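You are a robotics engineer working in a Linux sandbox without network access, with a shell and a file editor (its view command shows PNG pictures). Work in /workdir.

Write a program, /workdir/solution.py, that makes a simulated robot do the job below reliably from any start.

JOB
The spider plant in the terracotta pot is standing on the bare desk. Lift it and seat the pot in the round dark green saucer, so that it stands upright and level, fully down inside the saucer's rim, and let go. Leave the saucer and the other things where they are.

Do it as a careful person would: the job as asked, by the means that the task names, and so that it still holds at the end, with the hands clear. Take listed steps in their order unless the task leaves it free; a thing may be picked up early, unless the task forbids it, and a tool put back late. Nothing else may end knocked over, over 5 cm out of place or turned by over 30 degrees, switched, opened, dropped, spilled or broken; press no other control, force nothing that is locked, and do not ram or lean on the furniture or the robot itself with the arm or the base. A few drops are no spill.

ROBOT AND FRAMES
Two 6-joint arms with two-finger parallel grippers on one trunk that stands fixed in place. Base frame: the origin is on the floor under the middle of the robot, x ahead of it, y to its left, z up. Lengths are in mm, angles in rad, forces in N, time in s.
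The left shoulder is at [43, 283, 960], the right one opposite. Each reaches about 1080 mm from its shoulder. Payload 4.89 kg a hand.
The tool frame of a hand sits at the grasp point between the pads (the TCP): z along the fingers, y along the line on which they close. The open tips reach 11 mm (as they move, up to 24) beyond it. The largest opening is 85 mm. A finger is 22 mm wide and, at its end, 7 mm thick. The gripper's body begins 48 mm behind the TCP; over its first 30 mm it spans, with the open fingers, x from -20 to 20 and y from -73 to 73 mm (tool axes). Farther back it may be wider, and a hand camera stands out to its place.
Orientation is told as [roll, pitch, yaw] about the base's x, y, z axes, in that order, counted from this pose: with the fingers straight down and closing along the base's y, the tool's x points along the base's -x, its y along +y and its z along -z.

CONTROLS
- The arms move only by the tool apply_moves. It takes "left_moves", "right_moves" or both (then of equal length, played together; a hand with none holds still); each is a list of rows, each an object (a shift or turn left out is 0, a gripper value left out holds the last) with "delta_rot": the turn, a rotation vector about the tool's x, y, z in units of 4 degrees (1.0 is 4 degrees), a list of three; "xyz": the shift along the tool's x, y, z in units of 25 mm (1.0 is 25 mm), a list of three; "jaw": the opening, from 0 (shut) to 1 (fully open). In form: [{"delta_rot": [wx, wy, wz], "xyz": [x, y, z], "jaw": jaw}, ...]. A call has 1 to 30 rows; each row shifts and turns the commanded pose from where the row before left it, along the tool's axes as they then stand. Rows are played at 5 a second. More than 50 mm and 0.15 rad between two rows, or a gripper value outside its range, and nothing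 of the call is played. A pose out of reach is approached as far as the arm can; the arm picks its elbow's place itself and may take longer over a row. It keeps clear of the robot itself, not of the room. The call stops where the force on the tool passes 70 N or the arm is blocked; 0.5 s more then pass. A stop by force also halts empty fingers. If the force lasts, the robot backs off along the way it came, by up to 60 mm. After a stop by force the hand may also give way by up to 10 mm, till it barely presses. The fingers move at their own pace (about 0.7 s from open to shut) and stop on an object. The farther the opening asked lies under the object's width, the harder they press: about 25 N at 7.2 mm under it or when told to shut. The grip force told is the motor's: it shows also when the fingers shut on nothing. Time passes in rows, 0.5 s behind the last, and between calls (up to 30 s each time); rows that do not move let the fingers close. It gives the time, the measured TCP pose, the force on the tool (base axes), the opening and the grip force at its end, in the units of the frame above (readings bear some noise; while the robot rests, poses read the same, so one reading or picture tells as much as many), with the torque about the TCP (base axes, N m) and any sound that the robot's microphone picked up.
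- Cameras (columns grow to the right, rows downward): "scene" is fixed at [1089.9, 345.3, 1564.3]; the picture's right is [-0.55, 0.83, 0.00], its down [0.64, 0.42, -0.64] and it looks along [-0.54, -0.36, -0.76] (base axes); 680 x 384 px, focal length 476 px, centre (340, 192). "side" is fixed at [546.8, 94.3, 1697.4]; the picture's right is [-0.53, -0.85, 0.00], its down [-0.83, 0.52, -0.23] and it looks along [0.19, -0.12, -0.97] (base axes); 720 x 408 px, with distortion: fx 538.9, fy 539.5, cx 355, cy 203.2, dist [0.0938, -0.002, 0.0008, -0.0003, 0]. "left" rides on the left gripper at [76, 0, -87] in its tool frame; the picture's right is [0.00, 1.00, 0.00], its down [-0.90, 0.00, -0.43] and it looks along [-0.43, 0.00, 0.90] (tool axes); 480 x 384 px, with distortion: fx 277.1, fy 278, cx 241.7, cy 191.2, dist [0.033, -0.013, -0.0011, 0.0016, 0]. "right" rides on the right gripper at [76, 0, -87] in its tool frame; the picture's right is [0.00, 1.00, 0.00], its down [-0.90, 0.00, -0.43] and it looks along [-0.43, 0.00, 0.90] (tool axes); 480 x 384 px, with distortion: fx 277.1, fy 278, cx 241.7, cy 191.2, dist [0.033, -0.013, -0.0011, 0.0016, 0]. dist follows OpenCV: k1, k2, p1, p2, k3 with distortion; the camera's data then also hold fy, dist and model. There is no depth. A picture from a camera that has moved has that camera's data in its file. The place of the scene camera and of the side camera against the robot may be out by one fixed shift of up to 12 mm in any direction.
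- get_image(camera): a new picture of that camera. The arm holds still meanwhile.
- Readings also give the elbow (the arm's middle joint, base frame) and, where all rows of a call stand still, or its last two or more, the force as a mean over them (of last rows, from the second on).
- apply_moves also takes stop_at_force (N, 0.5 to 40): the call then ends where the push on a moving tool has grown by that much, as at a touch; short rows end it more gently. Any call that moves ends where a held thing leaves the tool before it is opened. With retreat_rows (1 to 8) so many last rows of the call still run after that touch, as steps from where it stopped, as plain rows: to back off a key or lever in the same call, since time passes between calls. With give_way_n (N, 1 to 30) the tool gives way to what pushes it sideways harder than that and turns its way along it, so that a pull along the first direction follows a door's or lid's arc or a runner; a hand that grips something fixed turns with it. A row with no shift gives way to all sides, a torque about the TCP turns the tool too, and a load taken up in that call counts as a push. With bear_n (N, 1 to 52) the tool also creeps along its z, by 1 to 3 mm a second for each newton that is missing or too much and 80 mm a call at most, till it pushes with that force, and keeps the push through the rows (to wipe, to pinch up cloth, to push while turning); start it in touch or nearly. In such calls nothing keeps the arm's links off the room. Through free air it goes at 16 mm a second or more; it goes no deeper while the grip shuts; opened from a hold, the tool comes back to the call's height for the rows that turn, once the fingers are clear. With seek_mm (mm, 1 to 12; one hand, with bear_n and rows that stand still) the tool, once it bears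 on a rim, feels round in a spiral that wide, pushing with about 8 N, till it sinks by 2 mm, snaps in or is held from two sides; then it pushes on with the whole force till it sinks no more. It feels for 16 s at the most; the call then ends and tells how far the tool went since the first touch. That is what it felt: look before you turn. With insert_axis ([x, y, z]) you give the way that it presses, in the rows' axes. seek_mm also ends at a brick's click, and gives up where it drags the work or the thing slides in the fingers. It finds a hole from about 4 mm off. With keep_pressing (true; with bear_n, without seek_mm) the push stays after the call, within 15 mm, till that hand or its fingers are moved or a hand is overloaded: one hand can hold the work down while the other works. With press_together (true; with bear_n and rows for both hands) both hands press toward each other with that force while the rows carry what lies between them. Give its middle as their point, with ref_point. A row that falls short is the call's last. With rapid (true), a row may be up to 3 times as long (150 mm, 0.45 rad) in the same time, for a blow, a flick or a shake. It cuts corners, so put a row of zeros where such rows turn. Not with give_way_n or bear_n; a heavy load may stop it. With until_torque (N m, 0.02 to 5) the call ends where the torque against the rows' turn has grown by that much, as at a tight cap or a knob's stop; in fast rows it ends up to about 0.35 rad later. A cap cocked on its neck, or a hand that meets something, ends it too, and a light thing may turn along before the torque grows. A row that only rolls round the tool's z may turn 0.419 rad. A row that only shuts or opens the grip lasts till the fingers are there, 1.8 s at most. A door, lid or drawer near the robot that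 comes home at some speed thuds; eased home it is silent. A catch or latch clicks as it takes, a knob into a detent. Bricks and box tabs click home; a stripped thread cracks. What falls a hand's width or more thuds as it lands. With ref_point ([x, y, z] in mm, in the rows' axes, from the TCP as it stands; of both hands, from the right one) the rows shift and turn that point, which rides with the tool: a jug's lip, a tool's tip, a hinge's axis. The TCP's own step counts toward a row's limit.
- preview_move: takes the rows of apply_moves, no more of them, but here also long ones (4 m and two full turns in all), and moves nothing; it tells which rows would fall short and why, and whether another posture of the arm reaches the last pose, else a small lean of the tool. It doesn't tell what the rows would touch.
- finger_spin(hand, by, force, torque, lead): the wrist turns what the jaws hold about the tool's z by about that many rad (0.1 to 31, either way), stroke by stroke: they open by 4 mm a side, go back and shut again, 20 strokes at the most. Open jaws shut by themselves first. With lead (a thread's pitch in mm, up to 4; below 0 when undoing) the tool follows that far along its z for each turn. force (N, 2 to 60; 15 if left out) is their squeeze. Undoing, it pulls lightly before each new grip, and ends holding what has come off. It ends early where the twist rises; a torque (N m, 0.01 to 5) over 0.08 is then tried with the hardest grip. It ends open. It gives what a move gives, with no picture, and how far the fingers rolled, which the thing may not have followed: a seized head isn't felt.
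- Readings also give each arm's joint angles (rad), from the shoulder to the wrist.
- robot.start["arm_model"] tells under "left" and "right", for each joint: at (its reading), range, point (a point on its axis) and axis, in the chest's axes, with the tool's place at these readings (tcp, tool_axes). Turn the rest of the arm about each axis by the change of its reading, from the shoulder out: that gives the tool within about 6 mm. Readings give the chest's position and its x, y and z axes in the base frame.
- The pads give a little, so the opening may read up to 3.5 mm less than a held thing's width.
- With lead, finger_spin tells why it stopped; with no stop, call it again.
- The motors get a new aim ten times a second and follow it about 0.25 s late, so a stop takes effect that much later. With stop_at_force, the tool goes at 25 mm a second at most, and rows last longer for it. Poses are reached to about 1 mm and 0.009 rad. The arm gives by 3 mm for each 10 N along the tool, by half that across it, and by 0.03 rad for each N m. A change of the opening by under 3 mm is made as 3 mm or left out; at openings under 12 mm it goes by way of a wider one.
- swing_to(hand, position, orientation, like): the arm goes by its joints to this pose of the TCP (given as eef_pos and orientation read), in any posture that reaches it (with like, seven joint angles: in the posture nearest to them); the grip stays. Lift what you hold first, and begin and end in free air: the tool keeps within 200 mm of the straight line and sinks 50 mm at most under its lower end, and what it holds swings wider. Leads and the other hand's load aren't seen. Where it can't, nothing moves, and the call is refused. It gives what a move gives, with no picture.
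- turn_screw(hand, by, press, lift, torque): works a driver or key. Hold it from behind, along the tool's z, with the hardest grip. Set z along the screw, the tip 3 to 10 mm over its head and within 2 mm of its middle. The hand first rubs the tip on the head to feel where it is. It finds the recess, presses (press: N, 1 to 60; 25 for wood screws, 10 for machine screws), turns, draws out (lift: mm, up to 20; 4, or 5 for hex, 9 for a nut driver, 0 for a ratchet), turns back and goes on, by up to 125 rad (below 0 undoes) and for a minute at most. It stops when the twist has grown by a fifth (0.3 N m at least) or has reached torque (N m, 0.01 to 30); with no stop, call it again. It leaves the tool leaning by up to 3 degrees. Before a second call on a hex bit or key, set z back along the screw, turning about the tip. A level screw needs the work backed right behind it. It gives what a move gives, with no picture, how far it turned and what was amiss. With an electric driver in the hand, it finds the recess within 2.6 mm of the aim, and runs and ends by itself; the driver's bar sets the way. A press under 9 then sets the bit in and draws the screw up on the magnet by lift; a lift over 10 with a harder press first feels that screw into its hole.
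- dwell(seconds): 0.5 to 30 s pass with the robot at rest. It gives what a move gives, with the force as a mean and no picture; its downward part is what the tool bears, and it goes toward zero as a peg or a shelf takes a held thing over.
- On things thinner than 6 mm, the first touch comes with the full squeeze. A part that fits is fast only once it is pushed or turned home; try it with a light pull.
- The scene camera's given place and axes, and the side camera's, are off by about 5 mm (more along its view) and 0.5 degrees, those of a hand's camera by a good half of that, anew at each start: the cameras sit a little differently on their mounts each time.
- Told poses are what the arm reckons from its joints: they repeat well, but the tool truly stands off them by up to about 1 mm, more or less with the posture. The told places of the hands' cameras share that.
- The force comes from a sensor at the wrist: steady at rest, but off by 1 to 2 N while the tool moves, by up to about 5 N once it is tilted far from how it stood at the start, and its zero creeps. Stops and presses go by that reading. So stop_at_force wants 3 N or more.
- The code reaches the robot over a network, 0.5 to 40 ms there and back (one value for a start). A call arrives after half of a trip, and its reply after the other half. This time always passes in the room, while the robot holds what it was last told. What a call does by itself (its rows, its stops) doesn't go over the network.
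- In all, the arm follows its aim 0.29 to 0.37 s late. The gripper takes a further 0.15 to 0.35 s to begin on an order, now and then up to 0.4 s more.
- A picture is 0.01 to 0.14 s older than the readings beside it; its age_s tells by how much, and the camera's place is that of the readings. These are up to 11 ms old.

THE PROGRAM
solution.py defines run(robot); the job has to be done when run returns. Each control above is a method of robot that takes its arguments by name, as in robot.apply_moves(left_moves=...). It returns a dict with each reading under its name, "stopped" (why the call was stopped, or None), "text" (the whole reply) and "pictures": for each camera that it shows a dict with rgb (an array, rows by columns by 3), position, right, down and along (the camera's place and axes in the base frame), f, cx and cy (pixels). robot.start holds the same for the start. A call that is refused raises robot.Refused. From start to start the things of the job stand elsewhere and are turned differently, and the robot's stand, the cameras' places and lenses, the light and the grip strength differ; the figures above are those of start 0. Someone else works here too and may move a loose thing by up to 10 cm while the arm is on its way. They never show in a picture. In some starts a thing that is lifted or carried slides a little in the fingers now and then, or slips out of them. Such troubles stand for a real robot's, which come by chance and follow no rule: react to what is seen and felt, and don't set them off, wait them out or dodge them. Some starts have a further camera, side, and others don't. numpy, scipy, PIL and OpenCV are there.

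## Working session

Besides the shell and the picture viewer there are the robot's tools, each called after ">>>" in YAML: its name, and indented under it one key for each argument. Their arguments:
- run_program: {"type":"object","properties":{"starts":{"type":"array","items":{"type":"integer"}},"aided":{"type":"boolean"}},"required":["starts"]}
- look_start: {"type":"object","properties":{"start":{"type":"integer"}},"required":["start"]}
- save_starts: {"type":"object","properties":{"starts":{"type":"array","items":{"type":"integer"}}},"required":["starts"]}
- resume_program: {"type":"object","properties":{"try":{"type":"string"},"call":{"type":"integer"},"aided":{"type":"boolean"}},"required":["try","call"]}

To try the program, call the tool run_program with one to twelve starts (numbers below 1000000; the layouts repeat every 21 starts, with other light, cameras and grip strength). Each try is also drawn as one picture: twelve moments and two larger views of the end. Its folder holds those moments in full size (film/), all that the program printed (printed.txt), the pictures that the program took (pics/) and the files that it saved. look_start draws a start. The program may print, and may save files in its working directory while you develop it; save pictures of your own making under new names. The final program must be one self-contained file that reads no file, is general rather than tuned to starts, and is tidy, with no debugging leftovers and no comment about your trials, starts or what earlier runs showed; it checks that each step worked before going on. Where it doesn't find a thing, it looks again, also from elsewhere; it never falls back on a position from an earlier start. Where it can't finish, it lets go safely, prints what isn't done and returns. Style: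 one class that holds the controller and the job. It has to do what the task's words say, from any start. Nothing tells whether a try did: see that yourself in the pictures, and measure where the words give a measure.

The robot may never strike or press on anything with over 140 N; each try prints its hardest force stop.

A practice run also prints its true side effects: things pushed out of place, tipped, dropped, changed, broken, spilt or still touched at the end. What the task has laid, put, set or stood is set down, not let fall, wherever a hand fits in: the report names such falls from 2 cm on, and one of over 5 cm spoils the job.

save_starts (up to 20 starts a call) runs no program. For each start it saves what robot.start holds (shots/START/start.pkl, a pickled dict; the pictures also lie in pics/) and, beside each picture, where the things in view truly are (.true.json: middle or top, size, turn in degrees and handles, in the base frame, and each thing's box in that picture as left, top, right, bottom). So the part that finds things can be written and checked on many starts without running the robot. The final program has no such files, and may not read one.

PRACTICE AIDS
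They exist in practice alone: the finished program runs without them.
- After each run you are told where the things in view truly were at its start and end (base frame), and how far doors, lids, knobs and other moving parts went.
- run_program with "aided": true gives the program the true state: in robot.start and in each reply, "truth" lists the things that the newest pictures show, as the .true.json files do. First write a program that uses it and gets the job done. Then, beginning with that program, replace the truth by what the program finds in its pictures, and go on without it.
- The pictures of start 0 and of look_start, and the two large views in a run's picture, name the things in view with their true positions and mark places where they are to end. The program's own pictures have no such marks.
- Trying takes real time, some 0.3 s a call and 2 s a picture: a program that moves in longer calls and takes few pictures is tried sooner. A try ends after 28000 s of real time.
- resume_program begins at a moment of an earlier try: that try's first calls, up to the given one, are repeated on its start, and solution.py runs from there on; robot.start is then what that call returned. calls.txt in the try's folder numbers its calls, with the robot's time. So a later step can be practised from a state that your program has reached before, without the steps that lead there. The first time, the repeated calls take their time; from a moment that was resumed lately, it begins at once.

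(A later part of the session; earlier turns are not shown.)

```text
truly, at the end (base frame, mm): spider plant middle [854.0, -307.0, 850.0], turned -87.0 degrees; saucer top [858.0, -306.0, 754.0], turned 62.0 degrees; spider plant leaf twelve middle [823.0, -377.0, 991.0], turned to -0.1 degrees (shut -50.0, open 12.0); spider plant leaf thirteen middle [847.0, -369.0, 973.0], turned to -0.0 degrees (shut -50.0, open 12.0); spider plant leaf ten middle [860.0, -321.0, 1025.0], turned to -0.0 degrees (shut -50.0, open 12.0); spider plant leaf seven middle [771.0, -219.0, 963.0], turned to -0.0 degrees (shut -50.0, open 12.0); spider plant leaf eleven middle [887.0, -319.0, 1021.0], turned to -0.1 degrees (shut -50.0, open 12.0); spider plant leaf fourteen middle [859.0, -374.0, 951.0], turned to -0.0 degrees (shut -50.0, open 12.0); spider plant leaf fifteen middle [758.0, -403.0, 934.0], turned to 0.0 degrees (shut -50.0, open 12.0); spider plant leaf nine middle [772.0, -286.0, 989.0], turned to 0.0 degrees (shut -50.0, open 12.0); spider plant leaf eight middle [767.0, -274.0, 976.0], turned to 0.1 degrees (shut -50.0, open 12.0); spider plant leaf twenty-one middle [878.0, -276.0, 943.0], turned to -0.1 degrees (shut -50.0, open 12.0); spider plant leaf nineteen middle [863.0, -300.0, 954.0], turned to -0.0 degrees (shut -50.0, open 12.0); spider plant leaf twenty middle [880.0, -314.0, 942.0], turned to -0.1 degrees (shut -50.0, open 12.0); spider plant leaf eighteen middle [715.0, -385.0, 895.0], turned to -0.0 degrees (shut -50.0, open 12.0); spider plant leaf one middle [642.0, -173.0, 947.0], turned to -0.1 degrees (shut -50.0, open 12.0)
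truly, parts that move: spider plant leaf one turns from -50 (shut) to 12 (open) degrees: 0.1 at the start, -0.1 to 0.1 on the way, -0.1 at the end; spider plant leaf two turns from -50 (shut) to 12 (open) degrees: 0.3 at the start, 0.3 to 0.3 on the way, 0.3 at the end; spider plant leaf three turns from -50 (shut) to 12 (open) degrees: 0.3 at the start, 0.3 to 0.3 on the way, 0.3 at the end; spider plant leaf seventeen turns from -50 (shut) to 12 (open) degrees: 0.3 at the start, 0 to 0.3 on the way, -0 at the end; spider plant leaf sixteen turns from -50 (shut) to 12 (open) degrees: 0.3 at the start, 0 to 0.3 on the way, -0 at the end; spider plant leaf eighteen turns from -50 (shut) to 12 (open) degrees: 0.3 at the start, 0 to 0.3 on the way, -0 at the end; spider plant leaf nine turns from -50 (shut) to 12 (open) degrees: 0.2 at the start, 0 to 0.2 on the way, 0 at the end; spider plant leaf six turns from -50 (shut) to 12 (open) degrees: 0.2 at the start, -0.1 to 0.2 on the way, -0.1 at the end
The pot sits in the saucer.

start 60911: the program ran to its end; ended at 119 s after 110 calls; force stops 0; side effects: none; picture: runs/017_start60911/film.png
truly, at the start (base frame, mm): spider plant middle [795.0, 143.0, 846.0], turned -55.0 degrees; saucer top [769.0, -220.0, 754.0], turned 159.0 degrees; spider plant leaf seven middle [678.0, 173.0, 958.0], turned to 0.3 degrees (shut -50.0, open 12.0); spider plant leaf one middle [544.0, 142.0, 942.0], turned to 0.1 degrees (shut -50.0, open 12.0); spider plant leaf eight middle [704.0, 124.0, 971.0], turned to 0.4 degrees (shut -50.0, open 12.0); spider plant leaf nine middle [714.0, 116.0, 985.0], turned to 0.2 degrees (shut -50.0, open 12.0); spider plant leaf five middle [579.0, 146.0, 878.0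], turned to 0.2 degrees (shut -50.0, open 12.0); spider plant leaf six middle [599.0, 138.0, 881.0], turned to 0.2 degrees (shut -50.0, open 12.0); spider plant leaf four middle [592.0, 141.0, 876.0], turned to 0.3 degrees (shut -50.0, open 12.0); spider plant leaf two middle [562.0, 128.0, 883.0], turned to 0.3 degrees (shut -50.0, open 12.0); long dead leaf middle [666.0, 126.0, 853.0], turned -55.0 degrees; spider plant leaf three middle [616.0, 109.0, 887.0], turned to 0.3 degrees (shut -50.0, open 12.0); spider plant leaf ten middle [808.0, 135.0, 1021.0], turned to 0.1 degrees (shut -50.0, open 12.0); spider plant leaf twenty-one middle [799.0, 182.0, 938.0], turned to 0.2 degrees (shut -50.0, open 12.0); spider plant leaf nineteen middle [799.0, 154.0, 949.0], turned to 0.2 degrees (shut -50.0, open 12.0); withered leaf end middle [662.0, 97.0, 868.0], turned to -0.0 degrees (shut -60.0, open 60.0)
truly, at the end (base frame, mm): spider plant middle [773.0, -215.0, 850.0], turned -54.0 degrees; spider plant leaf twelve middle [785.0, -291.0, 991.0], turned to -0.1 degrees (shut -50.0, open 12.0); spider plant leaf ten middle [786.0, -223.0, 1025.0], turned to -0.0 degrees (shut -50.0, open 12.0); spider plant leaf thirteen middle [801.0, -271.0, 973.0], turned to -0.0 degrees (shut -50.0, open 12.0); spider plant leaf eleven middle [807.0, -207.0, 1021.0], turned to -0.1 degrees (shut -50.0, open 12.0); spider plant leaf fourteen middle [813.0, -269.0, 951.0], turned to -0.0 degrees (shut -50.0, open 12.0); spider plant leaf fifteen middle [745.0, -348.0, 934.0], turned to 0.0 degrees (shut -50.0, open 12.0); spider plant leaf nine middle [693.0, -242.0, 989.0], turned to 0.0 degrees (shut -50.0, open 12.0); spider plant leaf seven middle [656.0, -186.0, 963.0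], turned to -0.0 degrees (shut -50.0, open 12.0); spider plant leaf eight middle [682.0, -234.0, 976.0], turned to 0.1 degrees (shut -50.0, open 12.0); spider plant leaf nineteen middle [777.0, -204.0, 954.0], turned to -0.0 degrees (shut -50.0, open 12.0); spider plant leaf twenty middle [799.0, -206.0, 942.0], turned to -0.1 degrees (shut -50.0, open 12.0); spider plant leaf twenty-one middle [777.0, -176.0, 943.0], turned to -0.1 degrees (shut -50.0, open 12.0); thin dead leaf middle [705.0, -301.0, 875.0], turned -54.0 degrees; spider plant leaf eighteen middle [698.0, -356.0, 896.0], turned to -0.0 degrees (shut -50.0, open 12.0); spider plant leaf sixteen middle [683.0, -335.0, 890.0], turned to -0.0 degrees (shut -50.0, open 12.0)
truly, parts that move: spider plant leaf seven turns from -50 (shut) to 12 (open) degrees: 0.3 at the start, 0 to 0.3 on the way, -0 at the end; spider plant leaf one turns from -50 (shut) to 12 (open) degrees: 0.1 at the start, 0.1 to 0.1 on the way, 0.1 at the end; spider plant leaf eight turns from -50 (shut) to 12 (open) degrees: 0.4 at the start, 0.1 to 0.4 on the way, 0.1 at the end; spider plant leaf nine turns from -50 (shut) to 12 (open) degrees: 0.2 at the start, 0 to 0.2 on the way, 0 at the end; spider plant leaf five turns from -50 (shut) to 12 (open) degrees: 0.2 at the start, 0.2 to 0.2 on the way, 0.2 at the end; spider plant leaf six turns from -50 (shut) to 12 (open) degrees: 0.2 at the start, 0.2 to 0.2 on the way, 0.2 at the end; spider plant leaf four turns from -50 (shut) to 12 (open) degrees: 0.3 at the start, 0.3 to 0.3 on the way, 0.3 at the end; spider plant leaf two turns from -50 (shut) to 12 (open) degrees: 0.3 at the start, 0.3 to 0.3 on the way, 0.3 at the end
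The pot sits in the saucer.

start 661815: the program ran to its end; ended at 115 s after 97 calls; force stops 0; side effects: none; picture: runs/017_start661815/film.png
truly, at the start (base frame, mm): spider plant middle [851.0, 199.0, 846.0], turned -90.0 degrees; saucer top [803.0, -44.0, 754.0], turned -21.0 degrees; spider plant leaf one middle [646.0, 344.0, 942.0], turned to 0.1 degrees (shut -50.0, open 12.0); spider plant leaf two middle [653.0, 322.0, 883.0], turned to 0.3 degrees (shut -50.0, open 12.0); spider plant leaf five middle [676.0, 327.0, 878.0], turned to 0.2 degrees (shut -50.0, open 12.0); spider plant leaf four middle [684.0, 316.0, 876.0], turned to 0.3 degrees (shut -50.0, open 12.0); spider plant leaf six middle [688.0, 309.0, 881.0], turned to 0.2 degrees (shut -50.0, open 12.0); spider plant leaf seven middle [773.0, 292.0, 958.0], turned to 0.3 degrees (shut -50.0, open 12.0); spider plant leaf three middle [685.0, 276.0, 887.0], turned to 0.3 degrees (shut -50.0, open 12.0); long dead leaf middle [736.0, 260.0, 853.0], turned -90.0 degrees; spider plant leaf eight middle [766.0, 237.0, 971.0], turned to 0.4 degrees (shut -50.0, open 12.0); spider plant leaf nine middle [770.0, 225.0, 985.0], turned to 0.2 degrees (shut -50.0, open 12.0); withered leaf end middle [716.0, 239.0, 868.0], turned to -0.0 degrees (shut -60.0, open 60.0); thin dead leaf middle [746.0, 170.0, 871.0], turned -90.0 degrees; spider plant leaf sixteen middle [708.0, 154.0, 886.0], turned to 0.3 degrees (shut -50.0, open 12.0); spider plant leaf twenty-one middle [877.0, 229.0, 938.0], turned to 0.2 degrees (shut -50.0, open 12.0)
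truly, at the end (base frame, mm): spider plant middle [806.0, -45.0, 850.0], turned -89.0 degrees; saucer top [803.0, -44.0, 754.0], turned -21.0 degrees; spider plant leaf twelve middle [772.0, -114.0, 991.0], turned to -0.1 degrees (shut -50.0, open 12.0); spider plant leaf thirteen middle [797.0, -107.0, 973.0], turned to -0.0 degrees (shut -50.0, open 12.0); spider plant leaf ten middle [811.0, -59.0, 1025.0], turned to -0.0 degrees (shut -50.0, open 12.0); spider plant leaf seven middle [726.0, 46.0, 963.0], turned to -0.0 degrees (shut -50.0, open 12.0); spider plant leaf eleven middle [838.0, -58.0, 1021.0], turned to -0.1 degrees (shut -50.0, open 12.0); spider plant leaf fourteen middle [808.0, -112.0, 951.0], turned to -0.0 degrees (shut -50.0, open 12.0); spider plant leaf nine middle [724.0, -21.0, 989.0], turned to 0.0 degrees (shut -50.0, open 12.0); spider plant leaf eight middle [720.0, -9.0, 976.0], turned to 0.1 degrees (shut -50.0, open 12.0); spider plant leaf fifteen middle [707.0, -137.0, 934.0], turned to 0.0 degrees (shut -50.0, open 12.0); spider plant leaf twenty-one middle [831.0, -15.0, 943.0], turned to -0.1 degrees (shut -50.0, open 12.0); spider plant leaf nineteen middle [815.0, -38.0, 954.0], turned to -0.0 degrees (shut -50.0, open 12.0); spider plant leaf twenty middle [832.0, -52.0, 942.0], turned to -0.1 degrees (shut -50.0, open 12.0); spider plant leaf one middle [599.0, 97.0, 947.0], turned to -0.1 degrees (shut -50.0, open 12.0); spider plant leaf eighteen middle [664.0, -118.0, 895.0], turned to -0.0 degrees (shut -50.0, open 12.0)
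truly, parts that move: spider plant leaf one turns from -50 (shut) to 12 (open) degrees: 0.1 at the start, -0.1 to 0.1 on the way, -0.1 at the end; spider plant leaf two turns from -50 (shut) to 12 (open) degrees: 0.3 at the start, 0.3 to 0.3 on the way, 0.3 at the end; spider plant leaf five turns from -50 (shut) to 12 (open) degrees: 0.2 at the start, 0.2 to 0.2 on the way, 0.2 at the end; spider plant leaf four turns from -50 (shut) to 12 (open) degrees: 0.3 at the start, 0 to 0.3 on the way, 0 at the end; spider plant leaf six turns from -50 (shut) to 12 (open) degrees: 0.2 at the start, -0.1 to 0.2 on the way, -0.1 at the end; spider plant leaf seven turns from -50 (shut) to 12 (open) degrees: 0.3 at the start, 0 to 0.3 on the way, -0 at the end; spider plant leaf three turns from -50 (shut) to 12 (open) degrees: 0.3 at the start, 0.3 to 0.3 on the way, 0.3 at the end; spider plant leaf eight turns from -50 (shut) to 12 (open) degrees: 0.4 at the start, 0.1 to 0.4 on the way, 0.1 at the end
The pot sits in the saucer.

start 363742: the program ran to its end; ended at 110 s after 106 calls; force stops 0; side effects: none; picture: runs/017_start363742/film.png
truly, at the start (base frame, mm): spider plant middle [801.0, 249.0, 846.0], turned -90.0 degrees; saucer top [722.0, -45.0, 754.0], turned -98.0 degrees; spider plant leaf nine middle [720.0, 275.0, 985.0], turned to 0.2 degrees (shut -50.0, open 12.0); spider plant leaf eight middle [716.0, 287.0, 971.0], turned to 0.4 degrees (shut -50.0, open 12.0); spider plant leaf seven middle [723.0, 342.0, 958.0], turned to 0.3 degrees (shut -50.0, open 12.0); spider plant leaf one middle [596.0, 394.0, 942.0], turned to 0.1 degrees (shut -50.0, open 12.0); long dead leaf middle [686.0, 310.0, 853.0], turned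 -90.0 degrees; spider plant leaf three middle [635.0, 326.0, 887.0], turned to 0.3 degrees (shut -50.0, open 12.0); thin dead leaf middle [696.0, 220.0, 871.0], turned -90.0 degrees; spider plant leaf six middle [638.0, 359.0, 881.0], turned to 0.2 degrees (shut -50.0, open 12.0); spider plant leaf ten middle [807.0, 235.0, 1021.0], turned to 0.1 degrees (shut -50.0, open 12.0); spider plant leaf two middle [603.0, 372.0, 883.0], turned to 0.3 degrees (shut -50.0, open 12.0); spider plant leaf twelve middle [766.0, 181.0, 987.0], turned to 0.2 degrees (shut -50.0, open 12.0); spider plant leaf four middle [634.0, 366.0, 876.0], turned to 0.3 degrees (shut -50.0, open 12.0); spider plant leaf five middle [626.0, 377.0, 878.0], turned to 0.2 degrees (shut -50.0, open 12.0); withered leaf end middle [666.0, 289.0, 868.0], turned to -0.0 degrees (shut -60.0, open 60.0)
truly, at the end (base frame, mm): spider plant middle [726.0, -41.0, 850.0], turned -89.0 degrees; saucer top [722.0, -46.0, 754.0], turned -98.0 degrees; spider plant leaf twelve middle [692.0, -111.0, 991.0], turned to -0.1 degrees (shut -50.0, open 12.0); spider plant leaf thirteen middle [718.0, -103.0, 973.0], turned to -0.0 degrees (shut -50.0, open 12.0); spider plant leaf ten middle [732.0, -55.0, 1025.0], turned to -0.0 degrees (shut -50.0, open 12.0); spider plant leaf eleven middle [759.0, -54.0, 1021.0], turned to -0.1 degrees (shut -50.0, open 12.0); spider plant leaf fourteen middle [729.0, -108.0, 951.0], turned to -0.0 degrees (shut -50.0, open 12.0); spider plant leaf seven middle [646.0, 49.0, 963.0], turned to -0.0 degrees (shut -50.0, open 12.0); spider plant leaf fifteen middle [628.0, -134.0, 934.0], turned to 0.0 degrees (shut -50.0, open 12.0); spider plant leaf nine middle [644.0, -18.0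, 989.0], turned to 0.0 degrees (shut -50.0, open 12.0); spider plant leaf eight middle [640.0, -5.0, 976.0], turned to 0.1 degrees (shut -50.0, open 12.0); spider plant leaf twenty-one middle [751.0, -11.0, 943.0], turned to -0.1 degrees (shut -50.0, open 12.0); spider plant leaf nineteen middle [736.0, -35.0, 954.0], turned to -0.0 degrees (shut -50.0, open 12.0); spider plant leaf twenty middle [752.0, -49.0, 942.0], turned to -0.1 degrees (shut -50.0, open 12.0); spider plant leaf eighteen middle [584.0, -115.0, 895.0], turned to 0.0 degrees (shut -50.0, open 12.0); thin dead leaf middle [621.0, -73.0, 875.0], turned -89.0 degrees
truly, parts that move: spider plant leaf nine turns from -50 (shut) to 12 (open) degrees: 0.2 at the start, 0 to 0.2 on the way, 0 at the end; spider plant leaf eight turns from -50 (shut) to 12 (open) degrees: 0.4 at the start, 0.1 to 0.4 on the way, 0.1 at the end; spider plant leaf seven turns from -50 (shut) to 12 (open) degrees: 0.3 at the start, 0 to 0.3 on the way, -0 at the end; spider plant leaf one turns from -50 (shut) to 12 (open) degrees: 0.1 at the start, 0.1 to 0.1 on the way, 0.1 at the end; spider plant leaf three turns from -50 (shut) to 12 (open) degrees: 0.3 at the start, 0.3 to 0.3 on the way, 0.3 at the end; spider plant leaf six turns from -50 (shut) to 12 (open) degrees: 0.2 at the start, 0.2 to 0.2 on the way, 0.2 at the end; spider plant leaf ten turns from -50 (shut) to 12 (open) degrees: 0.1 at the start, -0 to 0.1 on the way, -0 at the end; spider plant leaf two turns from -50 (shut) to 12 (open) degrees: 0.3 at the start, 0.3 to 0.3 on the way, 0.3 at the end
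The pot sits in the saucer.

start 914153: the program ran to its end; ended at 113 s after 101 calls; force stops 0; side effects: none; picture: runs/017_start914153/film.png
truly, at the start (base frame, mm): spider plant middle [809.0, 209.0, 846.0], turned -79.0 degrees; saucer top [824.0, -78.0, 754.0], turned -17.0 degrees; spider plant leaf one middle [581.0, 313.0, 942.0], turned to 0.1 degrees (shut -50.0, open 12.0); spider plant leaf seven middle [715.0, 285.0, 958.0], turned to 0.3 degrees (shut -50.0, open 12.0); spider plant leaf eight middle [719.0, 230.0, 971.0], turned to 0.4 degrees (shut -50.0, open 12.0); spider plant leaf nine middle [724.0, 218.0, 985.0], turned to 0.2 degrees (shut -50.0, open 12.0); long dead leaf middle [685.0, 247.0, 853.0], turned -79.0 degrees; spider plant leaf six middle [629.0, 286.0, 881.0], turned to 0.2 degrees (shut -50.0, open 12.0); spider plant leaf three middle [632.0, 253.0, 887.0], turned to 0.3 degrees (shut -50.0, open 12.0); spider plant leaf five middle [614.0, 301.0, 878.0], turned to 0.2 degrees (shut -50.0, open 12.0); spider plant leaf two middle [591.0, 292.0, 883.0], turned to 0.3 degrees (shut -50.0, open 12.0); spider plant leaf four middle [624.0, 292.0, 876.0], turned to 0.3 degrees (shut -50.0, open 12.0); withered leaf end middle [669.0, 223.0, 868.0], turned to -0.0 degrees (shut -60.0, open 60.0); thin dead leaf middle [711.0, 160.0, 871.0], turned -79.0 degrees; spider plant leaf ten middle [817.0, 196.0, 1021.0], turned to 0.1 degrees (shut -50.0, open 12.0); spider plant leaf nineteen middle [817.0, 217.0, 949.0], turned to 0.2 degrees (shut -50.0, open 12.0)
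truly, at the end (base frame, mm): spider plant middle [822.0, -79.0, 850.0], turned -78.0 degrees; spider plant leaf twelve middle [801.0, -154.0, 991.0], turned to -0.1 degrees (shut -50.0, open 12.0); spider plant leaf thirteen middle [825.0, -142.0, 973.0], turned to -0.0 degrees (shut -50.0, open 12.0); spider plant leaf ten middle [830.0, -92.0, 1025.0], turned to -0.0 degrees (shut -50.0, open 12.0); spider plant leaf eleven middle [856.0, -86.0, 1021.0], turned to -0.1 degrees (shut -50.0, open 12.0); spider plant leaf fourteen middle [837.0, -145.0, 951.0], turned to -0.0 degrees (shut -50.0, open 12.0); spider plant leaf seven middle [726.0, -5.0, 963.0], turned to 0.0 degrees (shut -50.0, open 12.0); spider plant leaf fifteen middle [742.0, -189.0, 934.0], turned to 0.0 degrees (shut -50.0, open 12.0); spider plant leaf nine middle [737.0, -71.0, 989.0], turned to 0.0 degrees (shut -50.0, open 12.0); spider plant leaf eight middle [731.0, -60.0, 976.0], turned to 0.1 degrees (shut -50.0, open 12.0); spider plant leaf twenty-one middle [841.0, -45.0, 943.0], turned to -0.1 degrees (shut -50.0, open 12.0); spider plant leaf nineteen middle [830.0, -71.0, 954.0], turned to -0.0 degrees (shut -50.0, open 12.0); spider plant leaf twenty middle [849.0, -82.0, 942.0], turned to -0.1 degrees (shut -50.0, open 12.0); spider plant leaf eighteen middle [696.0, -178.0, 895.0], turned to -0.0 degrees (shut -50.0, open 12.0); thin dead leaf middle [725.0, -130.0, 875.0], turned -78.0 degrees; spider plant leaf sixteen middle [691.0, -153.0, 890.0], turned to 0.0 degrees (shut -50.0, open 12.0)
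truly, parts that move: spider plant leaf one turns from -50 (shut) to 12 (open) degrees: 0.1 at the start, 0.1 to 0.1 on the way, 0.1 at the end; spider plant leaf seven turns from -50 (shut) to 12 (open) degrees: 0.3 at the start, 0 to 0.3 on the way, 0 at the end; spider plant leaf eight turns from -50 (shut) to 12 (open) degrees: 0.4 at the start, 0.1 to 0.4 on the way, 0.1 at the end; spider plant leaf nine turns from -50 (shut) to 12 (open) degrees: 0.2 at the start, 0 to 0.2 on the way, 0 at the end; spider plant leaf six turns from -50 (shut) to 12 (open) degrees: 0.2 at the start, 0.2 to 0.2 on the way, 0.2 at the end; spider plant leaf three turns from -50 (shut) to 12 (open) degrees: 0.3 at the start, 0.3 to 0.3 on the way, 0.3 at the end; spider plant leaf five turns from -50 (shut) to 12 (open) degrees: 0.2 at the start, 0.2 to 0.2 on the way, 0.2 at the end; spider plant leaf two turns from -50 (shut) to 12 (open) degrees: 0.3 at the start, 0.3 to 0.3 on the way, 0.3 at the end
The pot sits in the saucer.
```

View /workdir/runs/017_start372555/film.png

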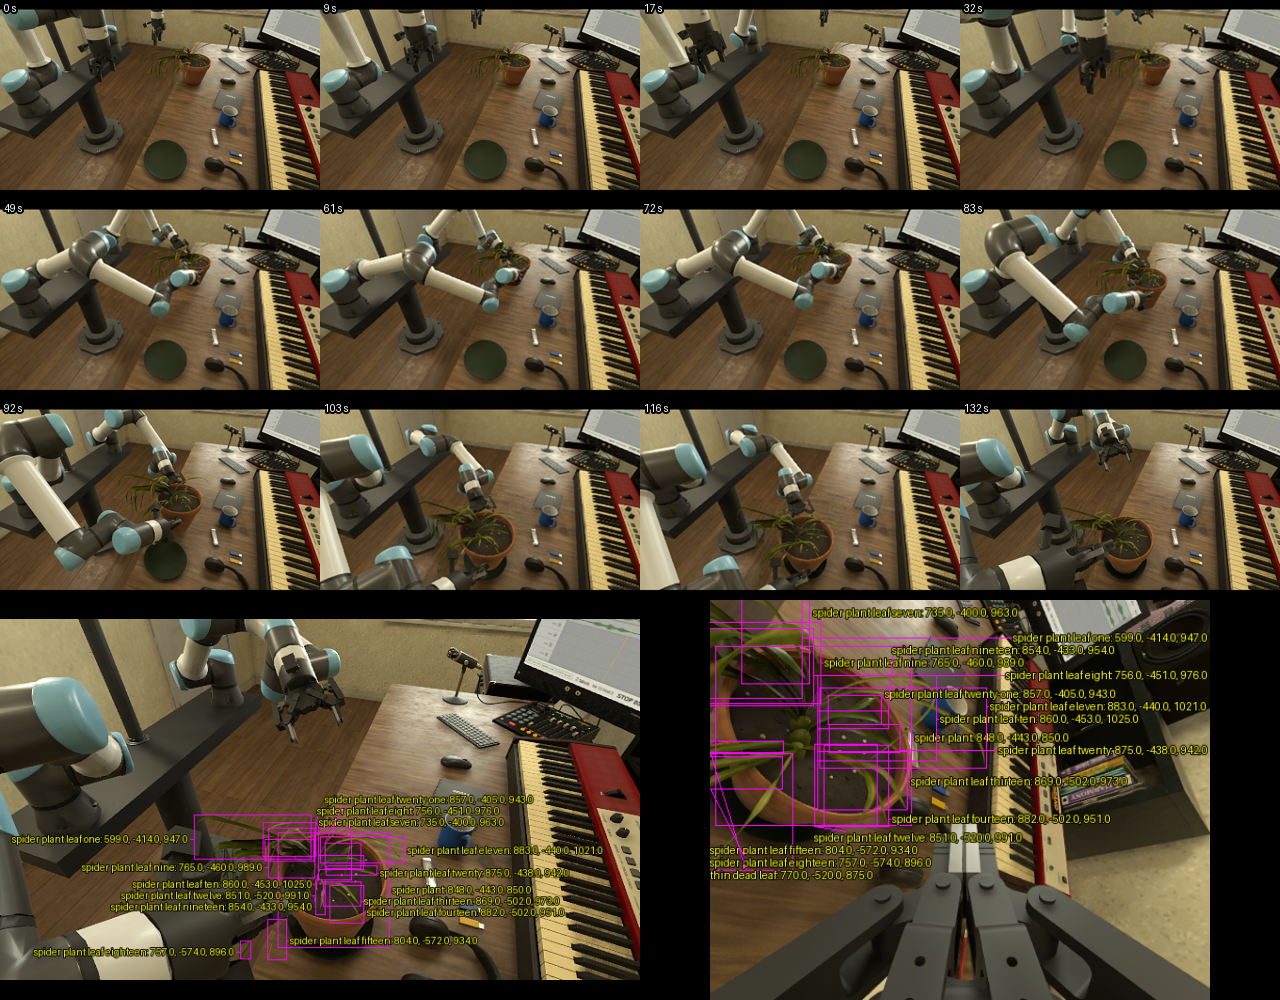

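>>> run_program:
  starts: [92361,236864,176805,532673,666549,360349,545025,769349,161338,810890,364160]
  aided: false

```text
start 92361: the program ran to its end; ended at 118 s after 105 calls; force stops 0; side effects: none; picture: runs/018_start92361/film.png
truly, at the start (base frame, mm): spider plant middle [845.0, 272.0, 846.0], turned -98.0 degrees; saucer top [818.0, -55.0, 754.0], turned 18.0 degrees; spider plant leaf one middle [661.0, 443.0, 942.0], turned to 0.1 degrees (shut -50.0, open 12.0); spider plant leaf nine middle [768.0, 308.0, 985.0], turned to 0.2 degrees (shut -50.0, open 12.0); spider plant leaf two middle [665.0, 420.0, 883.0], turned to 0.3 degrees (shut -50.0, open 12.0); spider plant leaf eight middle [766.0, 321.0, 971.0], turned to 0.4 degrees (shut -50.0, open 12.0); spider plant leaf three middle [691.0, 370.0, 887.0], turned to 0.3 degrees (shut -50.0, open 12.0); long dead leaf middle [739.0, 348.0, 853.0], turned -98.0 degrees; spider plant leaf six middle [698.0, 402.0, 881.0], turned to 0.2 degrees (shut -50.0, open 12.0); spider plant leaf five middle [688.0, 422.0, 878.0], turned to 0.2 degrees (shut -50.0, open 12.0); spider plant leaf seven middle [779.0, 374.0, 958.0], turned to 0.3 degrees (shut -50.0, open 12.0); spider plant leaf four middle [695.0, 409.0, 876.0], turned to 0.3 degrees (shut -50.0, open 12.0); thin dead leaf middle [737.0, 257.0, 871.0], turned -98.0 degrees; spider plant leaf seventeen middle [682.0, 240.0, 881.0], turned to 0.3 degrees (shut -50.0, open 12.0); spider plant leaf sixteen middle [697.0, 246.0, 886.0], turned to 0.3 degrees (shut -50.0, open 12.0); withered leaf end middle [716.0, 330.0, 868.0], turned to -0.0 degrees (shut -60.0, open 60.0)
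truly, at the end (base frame, mm): spider plant middle [814.0, -52.0, 850.0], turned -97.0 degrees; saucer top [818.0, -55.0, 754.0], turned 19.0 degrees; spider plant leaf twelve middle [770.0, -115.0, 991.0], turned to -0.1 degrees (shut -50.0, open 12.0); spider plant leaf seven middle [747.0, 49.0, 963.0], turned to -0.0 degrees (shut -50.0, open 12.0); spider plant leaf ten middle [817.0, -66.0, 1025.0], turned to -0.0 degrees (shut -50.0, open 12.0); spider plant leaf thirteen middle [797.0, -112.0, 973.0], turned to -0.0 degrees (shut -50.0, open 12.0); spider plant leaf eleven middle [844.0, -69.0, 1021.0], turned to -0.1 degrees (shut -50.0, open 12.0); spider plant leaf fourteen middle [807.0, -118.0, 951.0], turned to -0.0 degrees (shut -50.0, open 12.0); spider plant leaf nine middle [736.0, -17.0, 989.0], turned to 0.0 degrees (shut -50.0, open 12.0); spider plant leaf eight middle [734.0, -4.0, 976.0], turned to 0.1 degrees (shut -50.0, open 12.0); spider plant leaf twenty-one middle [843.0, -25.0, 943.0], turned to -0.1 degrees (shut -50.0, open 12.0); spider plant leaf fifteen middle [703.0, -130.0, 934.0], turned to 0.0 degrees (shut -50.0, open 12.0); spider plant leaf nineteen middle [824.0, -47.0, 954.0], turned to -0.0 degrees (shut -50.0, open 12.0); spider plant leaf twenty middle [838.0, -63.0, 942.0], turned to -0.1 degrees (shut -50.0, open 12.0); spider plant leaf one middle [627.0, 117.0, 947.0], turned to -0.1 degrees (shut -50.0, open 12.0); long dead leaf middle [707.0, 23.0, 858.0], turned -97.0 degrees
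truly, parts that move: spider plant leaf one turns from -50 (shut) to 12 (open) degrees: 0.1 at the start, -0.1 to 0.1 on the way, -0.1 at the end; spider plant leaf nine turns from -50 (shut) to 12 (open) degrees: 0.2 at the start, 0 to 0.2 on the way, 0 at the end; spider plant leaf two turns from -50 (shut) to 12 (open) degrees: 0.3 at the start, 0.3 to 0.3 on the way, 0.3 at the end; spider plant leaf eight turns from -50 (shut) to 12 (open) degrees: 0.4 at the start, 0.1 to 0.4 on the way, 0.1 at the end; spider plant leaf three turns from -50 (shut) to 12 (open) degrees: 0.3 at the start, 0 to 0.3 on the way, 0 at the end; spider plant leaf six turns from -50 (shut) to 12 (open) degrees: 0.2 at the start, -0.1 to 0.2 on the way, -0.1 at the end; spider plant leaf five turns from -50 (shut) to 12 (open) degrees: 0.2 at the start, -0.1 to 0.2 on the way, -0.1 at the end; spider plant leaf seven turns from -50 (shut) to 12 (open) degrees: 0.3 at the start, 0 to 0.3 on the way, -0 at the end
The pot sits in the saucer.

start 236864: the program ran to its end; ended at 121 s after 127 calls; force stops 0; side effects: none; picture: runs/018_start236864/film.png
truly, at the start (base frame, mm): spider plant middle [801.0, 249.0, 846.0], turned -90.0 degrees; saucer top [763.0, -315.0, 754.0], turned 125.0 degrees; spider plant leaf nine middle [720.0, 275.0, 985.0], turned to 0.2 degrees (shut -50.0, open 12.0); spider plant leaf twelve middle [766.0, 181.0, 987.0], turned to 0.2 degrees (shut -50.0, open 12.0); spider plant leaf eight middle [716.0, 287.0, 971.0], turned to 0.4 degrees (shut -50.0, open 12.0); spider plant leaf fifteen middle [701.0, 158.0, 930.0], turned to 0.3 degrees (shut -50.0, open 12.0); spider plant leaf ten middle [807.0, 235.0, 1021.0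], turned to 0.1 degrees (shut -50.0, open 12.0); thin dead leaf middle [696.0, 220.0, 871.0], turned -90.0 degrees; spider plant leaf eighteen middle [658.0, 179.0, 891.0], turned to 0.3 degrees (shut -50.0, open 12.0); spider plant leaf thirteen middle [791.0, 188.0, 969.0], turned to 0.2 degrees (shut -50.0, open 12.0); spider plant leaf sixteen middle [658.0, 204.0, 886.0], turned to 0.3 degrees (shut -50.0, open 12.0); spider plant leaf seventeen middle [644.0, 196.0, 881.0], turned to 0.3 degrees (shut -50.0, open 12.0); spider plant leaf seven middle [723.0, 342.0, 958.0], turned to 0.3 degrees (shut -50.0, open 12.0); spider plant leaf eleven middle [834.0, 236.0, 1016.0], turned to 0.1 degrees (shut -50.0, open 12.0); spider plant leaf fourteen middle [802.0, 182.0, 947.0], turned to 0.2 degrees (shut -50.0, open 12.0); long dead leaf middle [686.0, 310.0, 853.0], turned -90.0 degrees
truly, at the end (base frame, mm): spider plant middle [757.0, -313.0, 850.0], turned -89.0 degrees; spider plant leaf twelve middle [724.0, -382.0, 991.0], turned to -0.1 degrees (shut -50.0, open 12.0); spider plant leaf thirteen middle [749.0, -374.0, 973.0], turned to -0.0 degrees (shut -50.0, open 12.0); spider plant leaf ten middle [763.0, -326.0, 1025.0], turned to -0.0 degrees (shut -50.0, open 12.0); spider plant leaf eleven middle [790.0, -325.0, 1021.0], turned to -0.1 degrees (shut -50.0, open 12.0); spider plant leaf fourteen middle [760.0, -380.0, 951.0], turned to -0.0 degrees (shut -50.0, open 12.0); spider plant leaf seven middle [676.0, -222.0, 963.0], turned to -0.0 degrees (shut -50.0, open 12.0); spider plant leaf fifteen middle [659.0, -406.0, 934.0], turned to 0.0 degrees (shut -50.0, open 12.0); spider plant leaf nine middle [675.0, -289.0, 989.0], turned to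 0.0 degrees (shut -50.0, open 12.0); spider plant leaf twenty-one middle [782.0, -282.0, 943.0], turned to -0.1 degrees (shut -50.0, open 12.0); spider plant leaf eight middle [671.0, -277.0, 976.0], turned to 0.1 degrees (shut -50.0, open 12.0); spider plant leaf nineteen middle [767.0, -306.0, 954.0], turned to -0.0 degrees (shut -50.0, open 12.0); spider plant leaf twenty middle [783.0, -320.0, 942.0], turned to -0.1 degrees (shut -50.0, open 12.0); spider plant leaf eighteen middle [616.0, -387.0, 895.0], turned to -0.0 degrees (shut -50.0, open 12.0); thin dead leaf middle [652.0, -345.0, 875.0], turned -89.0 degrees; spider plant leaf sixteen middle [615.0, -361.0, 890.0], turned to -0.0 degrees (shut -50.0, open 12.0)
truly, parts that move: spider plant leaf nine turns from -50 (shut) to 12 (open) degrees: 0.2 at the start, 0 to 0.2 on the way, 0 at the end; spider plant leaf twelve turns from -50 (shut) to 12 (open) degrees: 0.2 at the start, -0.1 to 0.2 on the way, -0.1 at the end; spider plant leaf eight turns from -50 (shut) to 12 (open) degrees: 0.4 at the start, 0.1 to 0.4 on the way, 0.1 at the end; spider plant leaf fifteen turns from -50 (shut) to 12 (open) degrees: 0.3 at the start, 0 to 0.3 on the way, 0 at the end; spider plant leaf ten turns from -50 (shut) to 12 (open) degrees: 0.1 at the start, -0 to 0.1 on the way, -0 at the end; spider plant leaf eighteen turns from -50 (shut) to 12 (open) degrees: 0.3 at the start, 0 to 0.3 on the way, -0 at the end; spider plant leaf thirteen turns from -50 (shut) to 12 (open) degrees: 0.2 at the start, 0 to 0.2 on the way, -0 at the end; spider plant leaf sixteen turns from -50 (shut) to 12 (open) degrees: 0.3 at the start, 0 to 0.3 on the way, -0 at the end
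The pot sits in the saucer.

start 176805: the program ran to its end; ended at 122 s after 123 calls; force stops 0; side effects: none; picture: runs/018_start176805/film.png
truly, at the start (base frame, mm): spider plant middle [803.0, 163.0, 846.0], turned -74.0 degrees; saucer top [778.0, -392.0, 754.0], turned -100.0 degrees; plant saucer middle [778.0, -392.0, 760.0], turned -100.0 degrees; spider plant leaf one middle [566.0, 245.0, 942.0], turned to 0.1 degrees (shut -50.0, open 12.0); spider plant leaf eighteen middle [685.0, 55.0, 891.0], turned to 0.3 degrees (shut -50.0, open 12.0); spider plant leaf fifteen middle [732.0, 47.0, 930.0], turned to 0.3 degrees (shut -50.0, open 12.0); spider plant leaf seventeen middle [667.0, 68.0, 881.0], turned to 0.3 degrees (shut -50.0, open 12.0); spider plant leaf two middle [578.0, 225.0, 883.0], turned to 0.3 degrees (shut -50.0, open 12.0)
truly, at the end (base frame, mm): spider plant middle [775.0, -391.0, 850.0], turned -72.0 degrees; saucer top [778.0, -392.0, 754.0], turned -100.0 degrees; spider plant leaf twelve middle [762.0, -467.0, 991.0], turned to -0.1 degrees (shut -50.0, open 12.0); spider plant leaf ten middle [784.0, -403.0, 1025.0], turned to -0.0 degrees (shut -50.0, open 12.0); spider plant leaf thirteen middle [784.0, -453.0, 973.0], turned to -0.0 degrees (shut -50.0, open 12.0); spider plant leaf eleven middle [809.0, -394.0, 1021.0], turned to -0.1 degrees (shut -50.0, open 12.0); spider plant leaf fourteen middle [796.0, -455.0, 951.0], turned to -0.0 degrees (shut -50.0, open 12.0); spider plant leaf fifteen middle [707.0, -509.0, 934.0], turned to 0.0 degrees (shut -50.0, open 12.0); spider plant leaf nine middle [689.0, -392.0, 989.0], turned to 0.0 degrees (shut -50.0, open 12.0); spider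 plant leaf seven middle [671.0, -328.0, 963.0], turned to -0.0 degrees (shut -50.0, open 12.0); spider plant leaf eight middle [682.0, -382.0, 976.0], turned to 0.1 degrees (shut -50.0, open 12.0); spider plant leaf nineteen middle [782.0, -382.0, 954.0], turned to -0.0 degrees (shut -50.0, open 12.0); spider plant leaf twenty middle [802.0, -391.0, 942.0], turned to -0.1 degrees (shut -50.0, open 12.0); spider plant leaf twenty-one middle [790.0, -355.0, 943.0], turned to -0.1 degrees (shut -50.0, open 12.0); thin dead leaf middle [683.0, -452.0, 875.0], turned -72.0 degrees; spider plant leaf eighteen middle [660.0, -502.0, 896.0], turned to -0.0 degrees (shut -50.0, open 12.0)
truly, parts that move: spider plant leaf one turns from -50 (shut) to 12 (open) degrees: 0.1 at the start, 0.1 to 0.1 on the way, 0.1 at the end; spider plant leaf eighteen turns from -50 (shut) to 12 (open) degrees: 0.3 at the start, 0 to 0.3 on the way, -0 at the end; spider plant leaf fifteen turns from -50 (shut) to 12 (open) degrees: 0.3 at the start, 0 to 0.3 on the way, 0 at the end; spider plant leaf seventeen turns from -50 (shut) to 12 (open) degrees: 0.3 at the start, 0 to 0.3 on the way, -0 at the end; spider plant leaf two turns from -50 (shut) to 12 (open) degrees: 0.3 at the start, 0.3 to 0.3 on the way, 0.3 at the end; spider plant leaf nine turns from -50 (shut) to 12 (open) degrees: 0.2 at the start, 0 to 0.2 on the way, 0 at the end; spider plant leaf ten turns from -50 (shut) to 12 (open) degrees: 0.1 at the start, -0 to 0.1 on the way, -0 at the end; spider plant leaf eight turns from -50 (shut) to 12 (open) degrees: 0.4 at the start, 0.1 to 0.4 on the way, 0.1 at the end
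The pot sits in the saucer.

start 532673: the program ran to its end; ended at 127 s after 120 calls; force stops 0; side effects: none; picture: runs/018_start532673/film.png
truly, at the start (base frame, mm): spider plant middle [851.0, 199.0, 846.0], turned -90.0 degrees; saucer top [771.0, -286.0, 754.0], turned -154.0 degrees; spider plant leaf nine middle [770.0, 225.0, 985.0], turned to 0.2 degrees (shut -50.0, open 12.0); spider plant leaf eight middle [766.0, 237.0, 971.0], turned to 0.4 degrees (shut -50.0, open 12.0); thin dead leaf middle [746.0, 170.0, 871.0], turned -90.0 degrees; spider plant leaf seventeen middle [694.0, 146.0, 881.0], turned to 0.3 degrees (shut -50.0, open 12.0); spider plant leaf sixteen middle [708.0, 154.0, 886.0], turned to 0.3 degrees (shut -50.0, open 12.0); spider plant leaf eighteen middle [708.0, 129.0, 891.0], turned to 0.3 degrees (shut -50.0, open 12.0); spider plant leaf one middle [646.0, 344.0, 942.0], turned to 0.1 degrees (shut -50.0, open 12.0); spider plant leaf fifteen middle [751.0, 108.0, 930.0], turned to 0.3 degrees (shut -50.0, open 12.0); spider plant leaf three middle [685.0, 276.0, 887.0], turned to 0.3 degrees (shut -50.0, open 12.0); long dead leaf middle [736.0, 260.0, 853.0], turned -90.0 degrees; spider plant leaf seven middle [773.0, 292.0, 958.0], turned to 0.3 degrees (shut -50.0, open 12.0); withered leaf end middle [716.0, 239.0, 868.0], turned to -0.0 degrees (shut -60.0, open 60.0); spider plant leaf twelve middle [816.0, 131.0, 987.0], turned to 0.2 degrees (shut -50.0, open 12.0); spider plant leaf two middle [653.0, 322.0, 883.0], turned to 0.3 degrees (shut -50.0, open 12.0)
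truly, at the end (base frame, mm): spider plant middle [770.0, -290.0, 850.0], turned -88.0 degrees; saucer top [770.0, -286.0, 754.0], turned -153.0 degrees; spider plant leaf twelve middle [737.0, -359.0, 991.0], turned to -0.1 degrees (shut -50.0, open 12.0); spider plant leaf thirteen middle [762.0, -351.0, 973.0], turned to -0.0 degrees (shut -50.0, open 12.0); spider plant leaf ten middle [776.0, -303.0, 1025.0], turned to -0.0 degrees (shut -50.0, open 12.0); spider plant leaf eleven middle [803.0, -302.0, 1021.0], turned to -0.1 degrees (shut -50.0, open 12.0); spider plant leaf seven middle [689.0, -199.0, 963.0], turned to -0.0 degrees (shut -50.0, open 12.0); spider plant leaf fourteen middle [773.0, -357.0, 951.0], turned to -0.0 degrees (shut -50.0, open 12.0); spider plant leaf nine middle [688.0, -267.0, 989.0], turned to 0.0 degrees (shut -50.0, open 12.0); spider plant leaf fifteen middle [672.0, -383.0, 934.0], turned to 0.0 degrees (shut -50.0, open 12.0); spider plant leaf eight middle [684.0, -254.0, 976.0], turned to 0.1 degrees (shut -50.0, open 12.0); spider plant leaf twenty-one middle [795.0, -259.0, 943.0], turned to -0.1 degrees (shut -50.0, open 12.0); spider plant leaf nineteen middle [780.0, -283.0, 954.0], turned to -0.0 degrees (shut -50.0, open 12.0); spider plant leaf twenty middle [796.0, -297.0, 942.0], turned to -0.1 degrees (shut -50.0, open 12.0); spider plant leaf one middle [561.0, -150.0, 947.0], turned to -0.2 degrees (shut -50.0, open 12.0); spider plant leaf eighteen middle [629.0, -364.0, 896.0], turned to -0.0 degrees (shut -50.0, open 12.0)
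truly, parts that move: spider plant leaf nine turns from -50 (shut) to 12 (open) degrees: 0.2 at the start, 0 to 0.2 on the way, 0 at the end; spider plant leaf eight turns from -50 (shut) to 12 (open) degrees: 0.4 at the start, 0.1 to 0.4 on the way, 0.1 at the end; spider plant leaf seventeen turns from -50 (shut) to 12 (open) degrees: 0.3 at the start, -0 to 0.3 on the way, -0 at the end; spider plant leaf sixteen turns from -50 (shut) to 12 (open) degrees: 0.3 at the start, 0 to 0.3 on the way, -0 at the end; spider plant leaf eighteen turns from -50 (shut) to 12 (open) degrees: 0.3 at the start, 0 to 0.3 on the way, -0 at the end; spider plant leaf one turns from -50 (shut) to 12 (open) degrees: 0.1 at the start, -0.2 to 0.1 on the way, -0.2 at the end; spider plant leaf fifteen turns from -50 (shut) to 12 (open) degrees: 0.3 at the start, 0 to 0.3 on the way, 0 at the end; spider plant leaf three turns from -50 (shut) to 12 (open) degrees: 0.3 at the start, 0.3 to 0.3 on the way, 0.3 at the end
The pot sits in the saucer.

start 666549: the program ran to its end; ended at 119 s after 113 calls; force stops 0; side effects: none; picture: runs/018_start666549/film.png
truly, at the start (base frame, mm): spider plant middle [799.0, 100.0, 846.0], turned -72.0 degrees; saucer top [809.0, -282.0, 754.0], turned 157.0 degrees; spider plant leaf one middle [559.0, 174.0, 942.0], turned to 0.1 degrees (shut -50.0, open 12.0); spider plant leaf two middle [572.0, 155.0, 883.0], turned to 0.3 degrees (shut -50.0, open 12.0); spider plant leaf seven middle [696.0, 163.0, 958.0], turned to 0.3 degrees (shut -50.0, open 12.0); spider plant leaf five middle [593.0, 167.0, 878.0], turned to 0.2 degrees (shut -50.0, open 12.0); spider plant leaf six middle [610.0, 153.0, 881.0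], turned to 0.2 degrees (shut -50.0, open 12.0); spider plant leaf three middle [618.0, 121.0, 887.0], turned to 0.3 degrees (shut -50.0, open 12.0); spider plant leaf eight middle [707.0, 109.0, 971.0], turned to 0.4 degrees (shut -50.0, open 12.0); spider plant leaf four middle [604.0, 158.0, 876.0], turned to 0.3 degrees (shut -50.0, open 12.0); spider plant leaf nine middle [714.0, 98.0, 985.0], turned to 0.2 degrees (shut -50.0, open 12.0); long dead leaf middle [671.0, 122.0, 853.0], turned -72.0 degrees; withered leaf end middle [658.0, 96.0, 868.0], turned to -0.0 degrees (shut -60.0, open 60.0); thin dead leaf middle [708.0, 39.0, 871.0], turned -72.0 degrees; spider plant leaf sixteen middle [677.0, 12.0, 886.0], turned to 0.3 degrees (shut -50.0, open 12.0); spider plant leaf seventeen middle [666.0, 0.0, 881.0], turned to 0.3 degrees (shut -50.0, open 12.0)
truly, at the end (base frame, mm): spider plant middle [809.0, -284.0, 850.0], turned -71.0 degrees; spider plant leaf twelve middle [798.0, -360.0, 991.0], turned to -0.1 degrees (shut -50.0, open 12.0); spider plant leaf ten middle [818.0, -295.0, 1025.0], turned to -0.0 degrees (shut -50.0, open 12.0); spider plant leaf thirteen middle [820.0, -345.0, 973.0], turned to -0.0 degrees (shut -50.0, open 12.0); spider plant leaf eleven middle [844.0, -286.0, 1021.0], turned to -0.1 degrees (shut -50.0, open 12.0); spider plant leaf fourteen middle [832.0, -347.0, 951.0], turned to -0.0 degrees (shut -50.0, open 12.0); spider plant leaf fifteen middle [744.0, -403.0, 934.0], turned to 0.0 degrees (shut -50.0, open 12.0); spider plant leaf nine middle [724.0, -287.0, 989.0], turned to 0.0 degrees (shut -50.0, open 12.0); spider plant leaf seven middle [704.0, -223.0, 963.0], turned to -0.0 degrees (shut -50.0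, open 12.0); spider plant leaf eight middle [716.0, -277.0, 976.0], turned to 0.1 degrees (shut -50.0, open 12.0); spider plant leaf nineteen middle [816.0, -275.0, 954.0], turned to -0.0 degrees (shut -50.0, open 12.0); spider plant leaf twenty-one middle [823.0, -247.0, 943.0], turned to -0.1 degrees (shut -50.0, open 12.0); spider plant leaf twenty middle [836.0, -283.0, 942.0], turned to -0.1 degrees (shut -50.0, open 12.0); thin dead leaf middle [719.0, -347.0, 875.0], turned -71.0 degrees; spider plant leaf eighteen middle [697.0, -398.0, 896.0], turned to -0.0 degrees (shut -50.0, open 12.0); spider plant leaf sixteen middle [689.0, -374.0, 890.0], turned to -0.0 degrees (shut -50.0, open 12.0)
truly, parts that move: spider plant leaf one turns from -50 (shut) to 12 (open) degrees: 0.1 at the start, 0.1 to 0.1 on the way, 0.1 at the end; spider plant leaf two turns from -50 (shut) to 12 (open) degrees: 0.3 at the start, 0.3 to 0.3 on the way, 0.3 at the end; spider plant leaf seven turns from -50 (shut) to 12 (open) degrees: 0.3 at the start, 0 to 0.3 on the way, -0 at the end; spider plant leaf five turns from -50 (shut) to 12 (open) degrees: 0.2 at the start, 0.2 to 0.2 on the way, 0.2 at the end; spider plant leaf six turns from -50 (shut) to 12 (open) degrees: 0.2 at the start, 0.2 to 0.2 on the way, 0.2 at the end; spider plant leaf three turns from -50 (shut) to 12 (open) degrees: 0.3 at the start, 0.3 to 0.3 on the way, 0.3 at the end; spider plant leaf eight turns from -50 (shut) to 12 (open) degrees: 0.4 at the start, 0.1 to 0.4 on the way, 0.1 at the end; spider plant leaf four turns from -50 (shut) to 12 (open) degrees: 0.3 at the start, 0.3 to 0.3 on the way, 0.3 at the end
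The pot sits in the saucer.

start 360349: the program ran to its end; ended at 124 s after 126 calls; force stops 0; side effects: none; picture: runs/018_start360349/film.png
truly, at the start (base frame, mm): spider plant middle [735.0, 280.0, 846.0], turned -69.0 degrees; saucer top [749.0, -255.0, 754.0], turned -87.0 degrees; spider plant leaf nine middle [650.0, 274.0, 985.0], turned to 0.2 degrees (shut -50.0, open 12.0); spider plant leaf eight middle [642.0, 285.0, 971.0], turned to 0.4 degrees (shut -50.0, open 12.0); spider plant leaf twelve middle [727.0, 203.0, 987.0], turned to 0.2 degrees (shut -50.0, open 12.0); spider plant leaf fifteen middle [674.0, 159.0, 930.0], turned to 0.3 degrees (shut -50.0, open 12.0); thin dead leaf middle [647.0, 214.0, 871.0], turned -69.0 degrees; spider plant leaf ten middle [745.0, 269.0, 1021.0], turned to 0.1 degrees (shut -50.0, open 12.0); spider plant leaf seven middle [629.0, 338.0, 958.0], turned to 0.3 degrees (shut -50.0, open 12.0); spider plant leaf thirteen middle [748.0, 219.0, 969.0], turned to 0.2 degrees (shut -50.0, open 12.0); spider plant leaf sixteen middle [618.0, 187.0, 886.0], turned to 0.3 degrees (shut -50.0, open 12.0); spider plant leaf eighteen middle [627.0, 163.0, 891.0], turned to 0.3 degrees (shut -50.0, open 12.0); spider plant leaf seventeen middle [607.0, 174.0, 881.0], turned to 0.3 degrees (shut -50.0, open 12.0); long dead leaf middle [606.0, 296.0, 853.0], turned -69.0 degrees; spider plant leaf eleven middle [770.0, 279.0, 1016.0], turned to 0.1 degrees (shut -50.0, open 12.0); spider plant leaf fourteen middle [760.0, 217.0, 947.0], turned to 0.2 degrees (shut -50.0, open 12.0)
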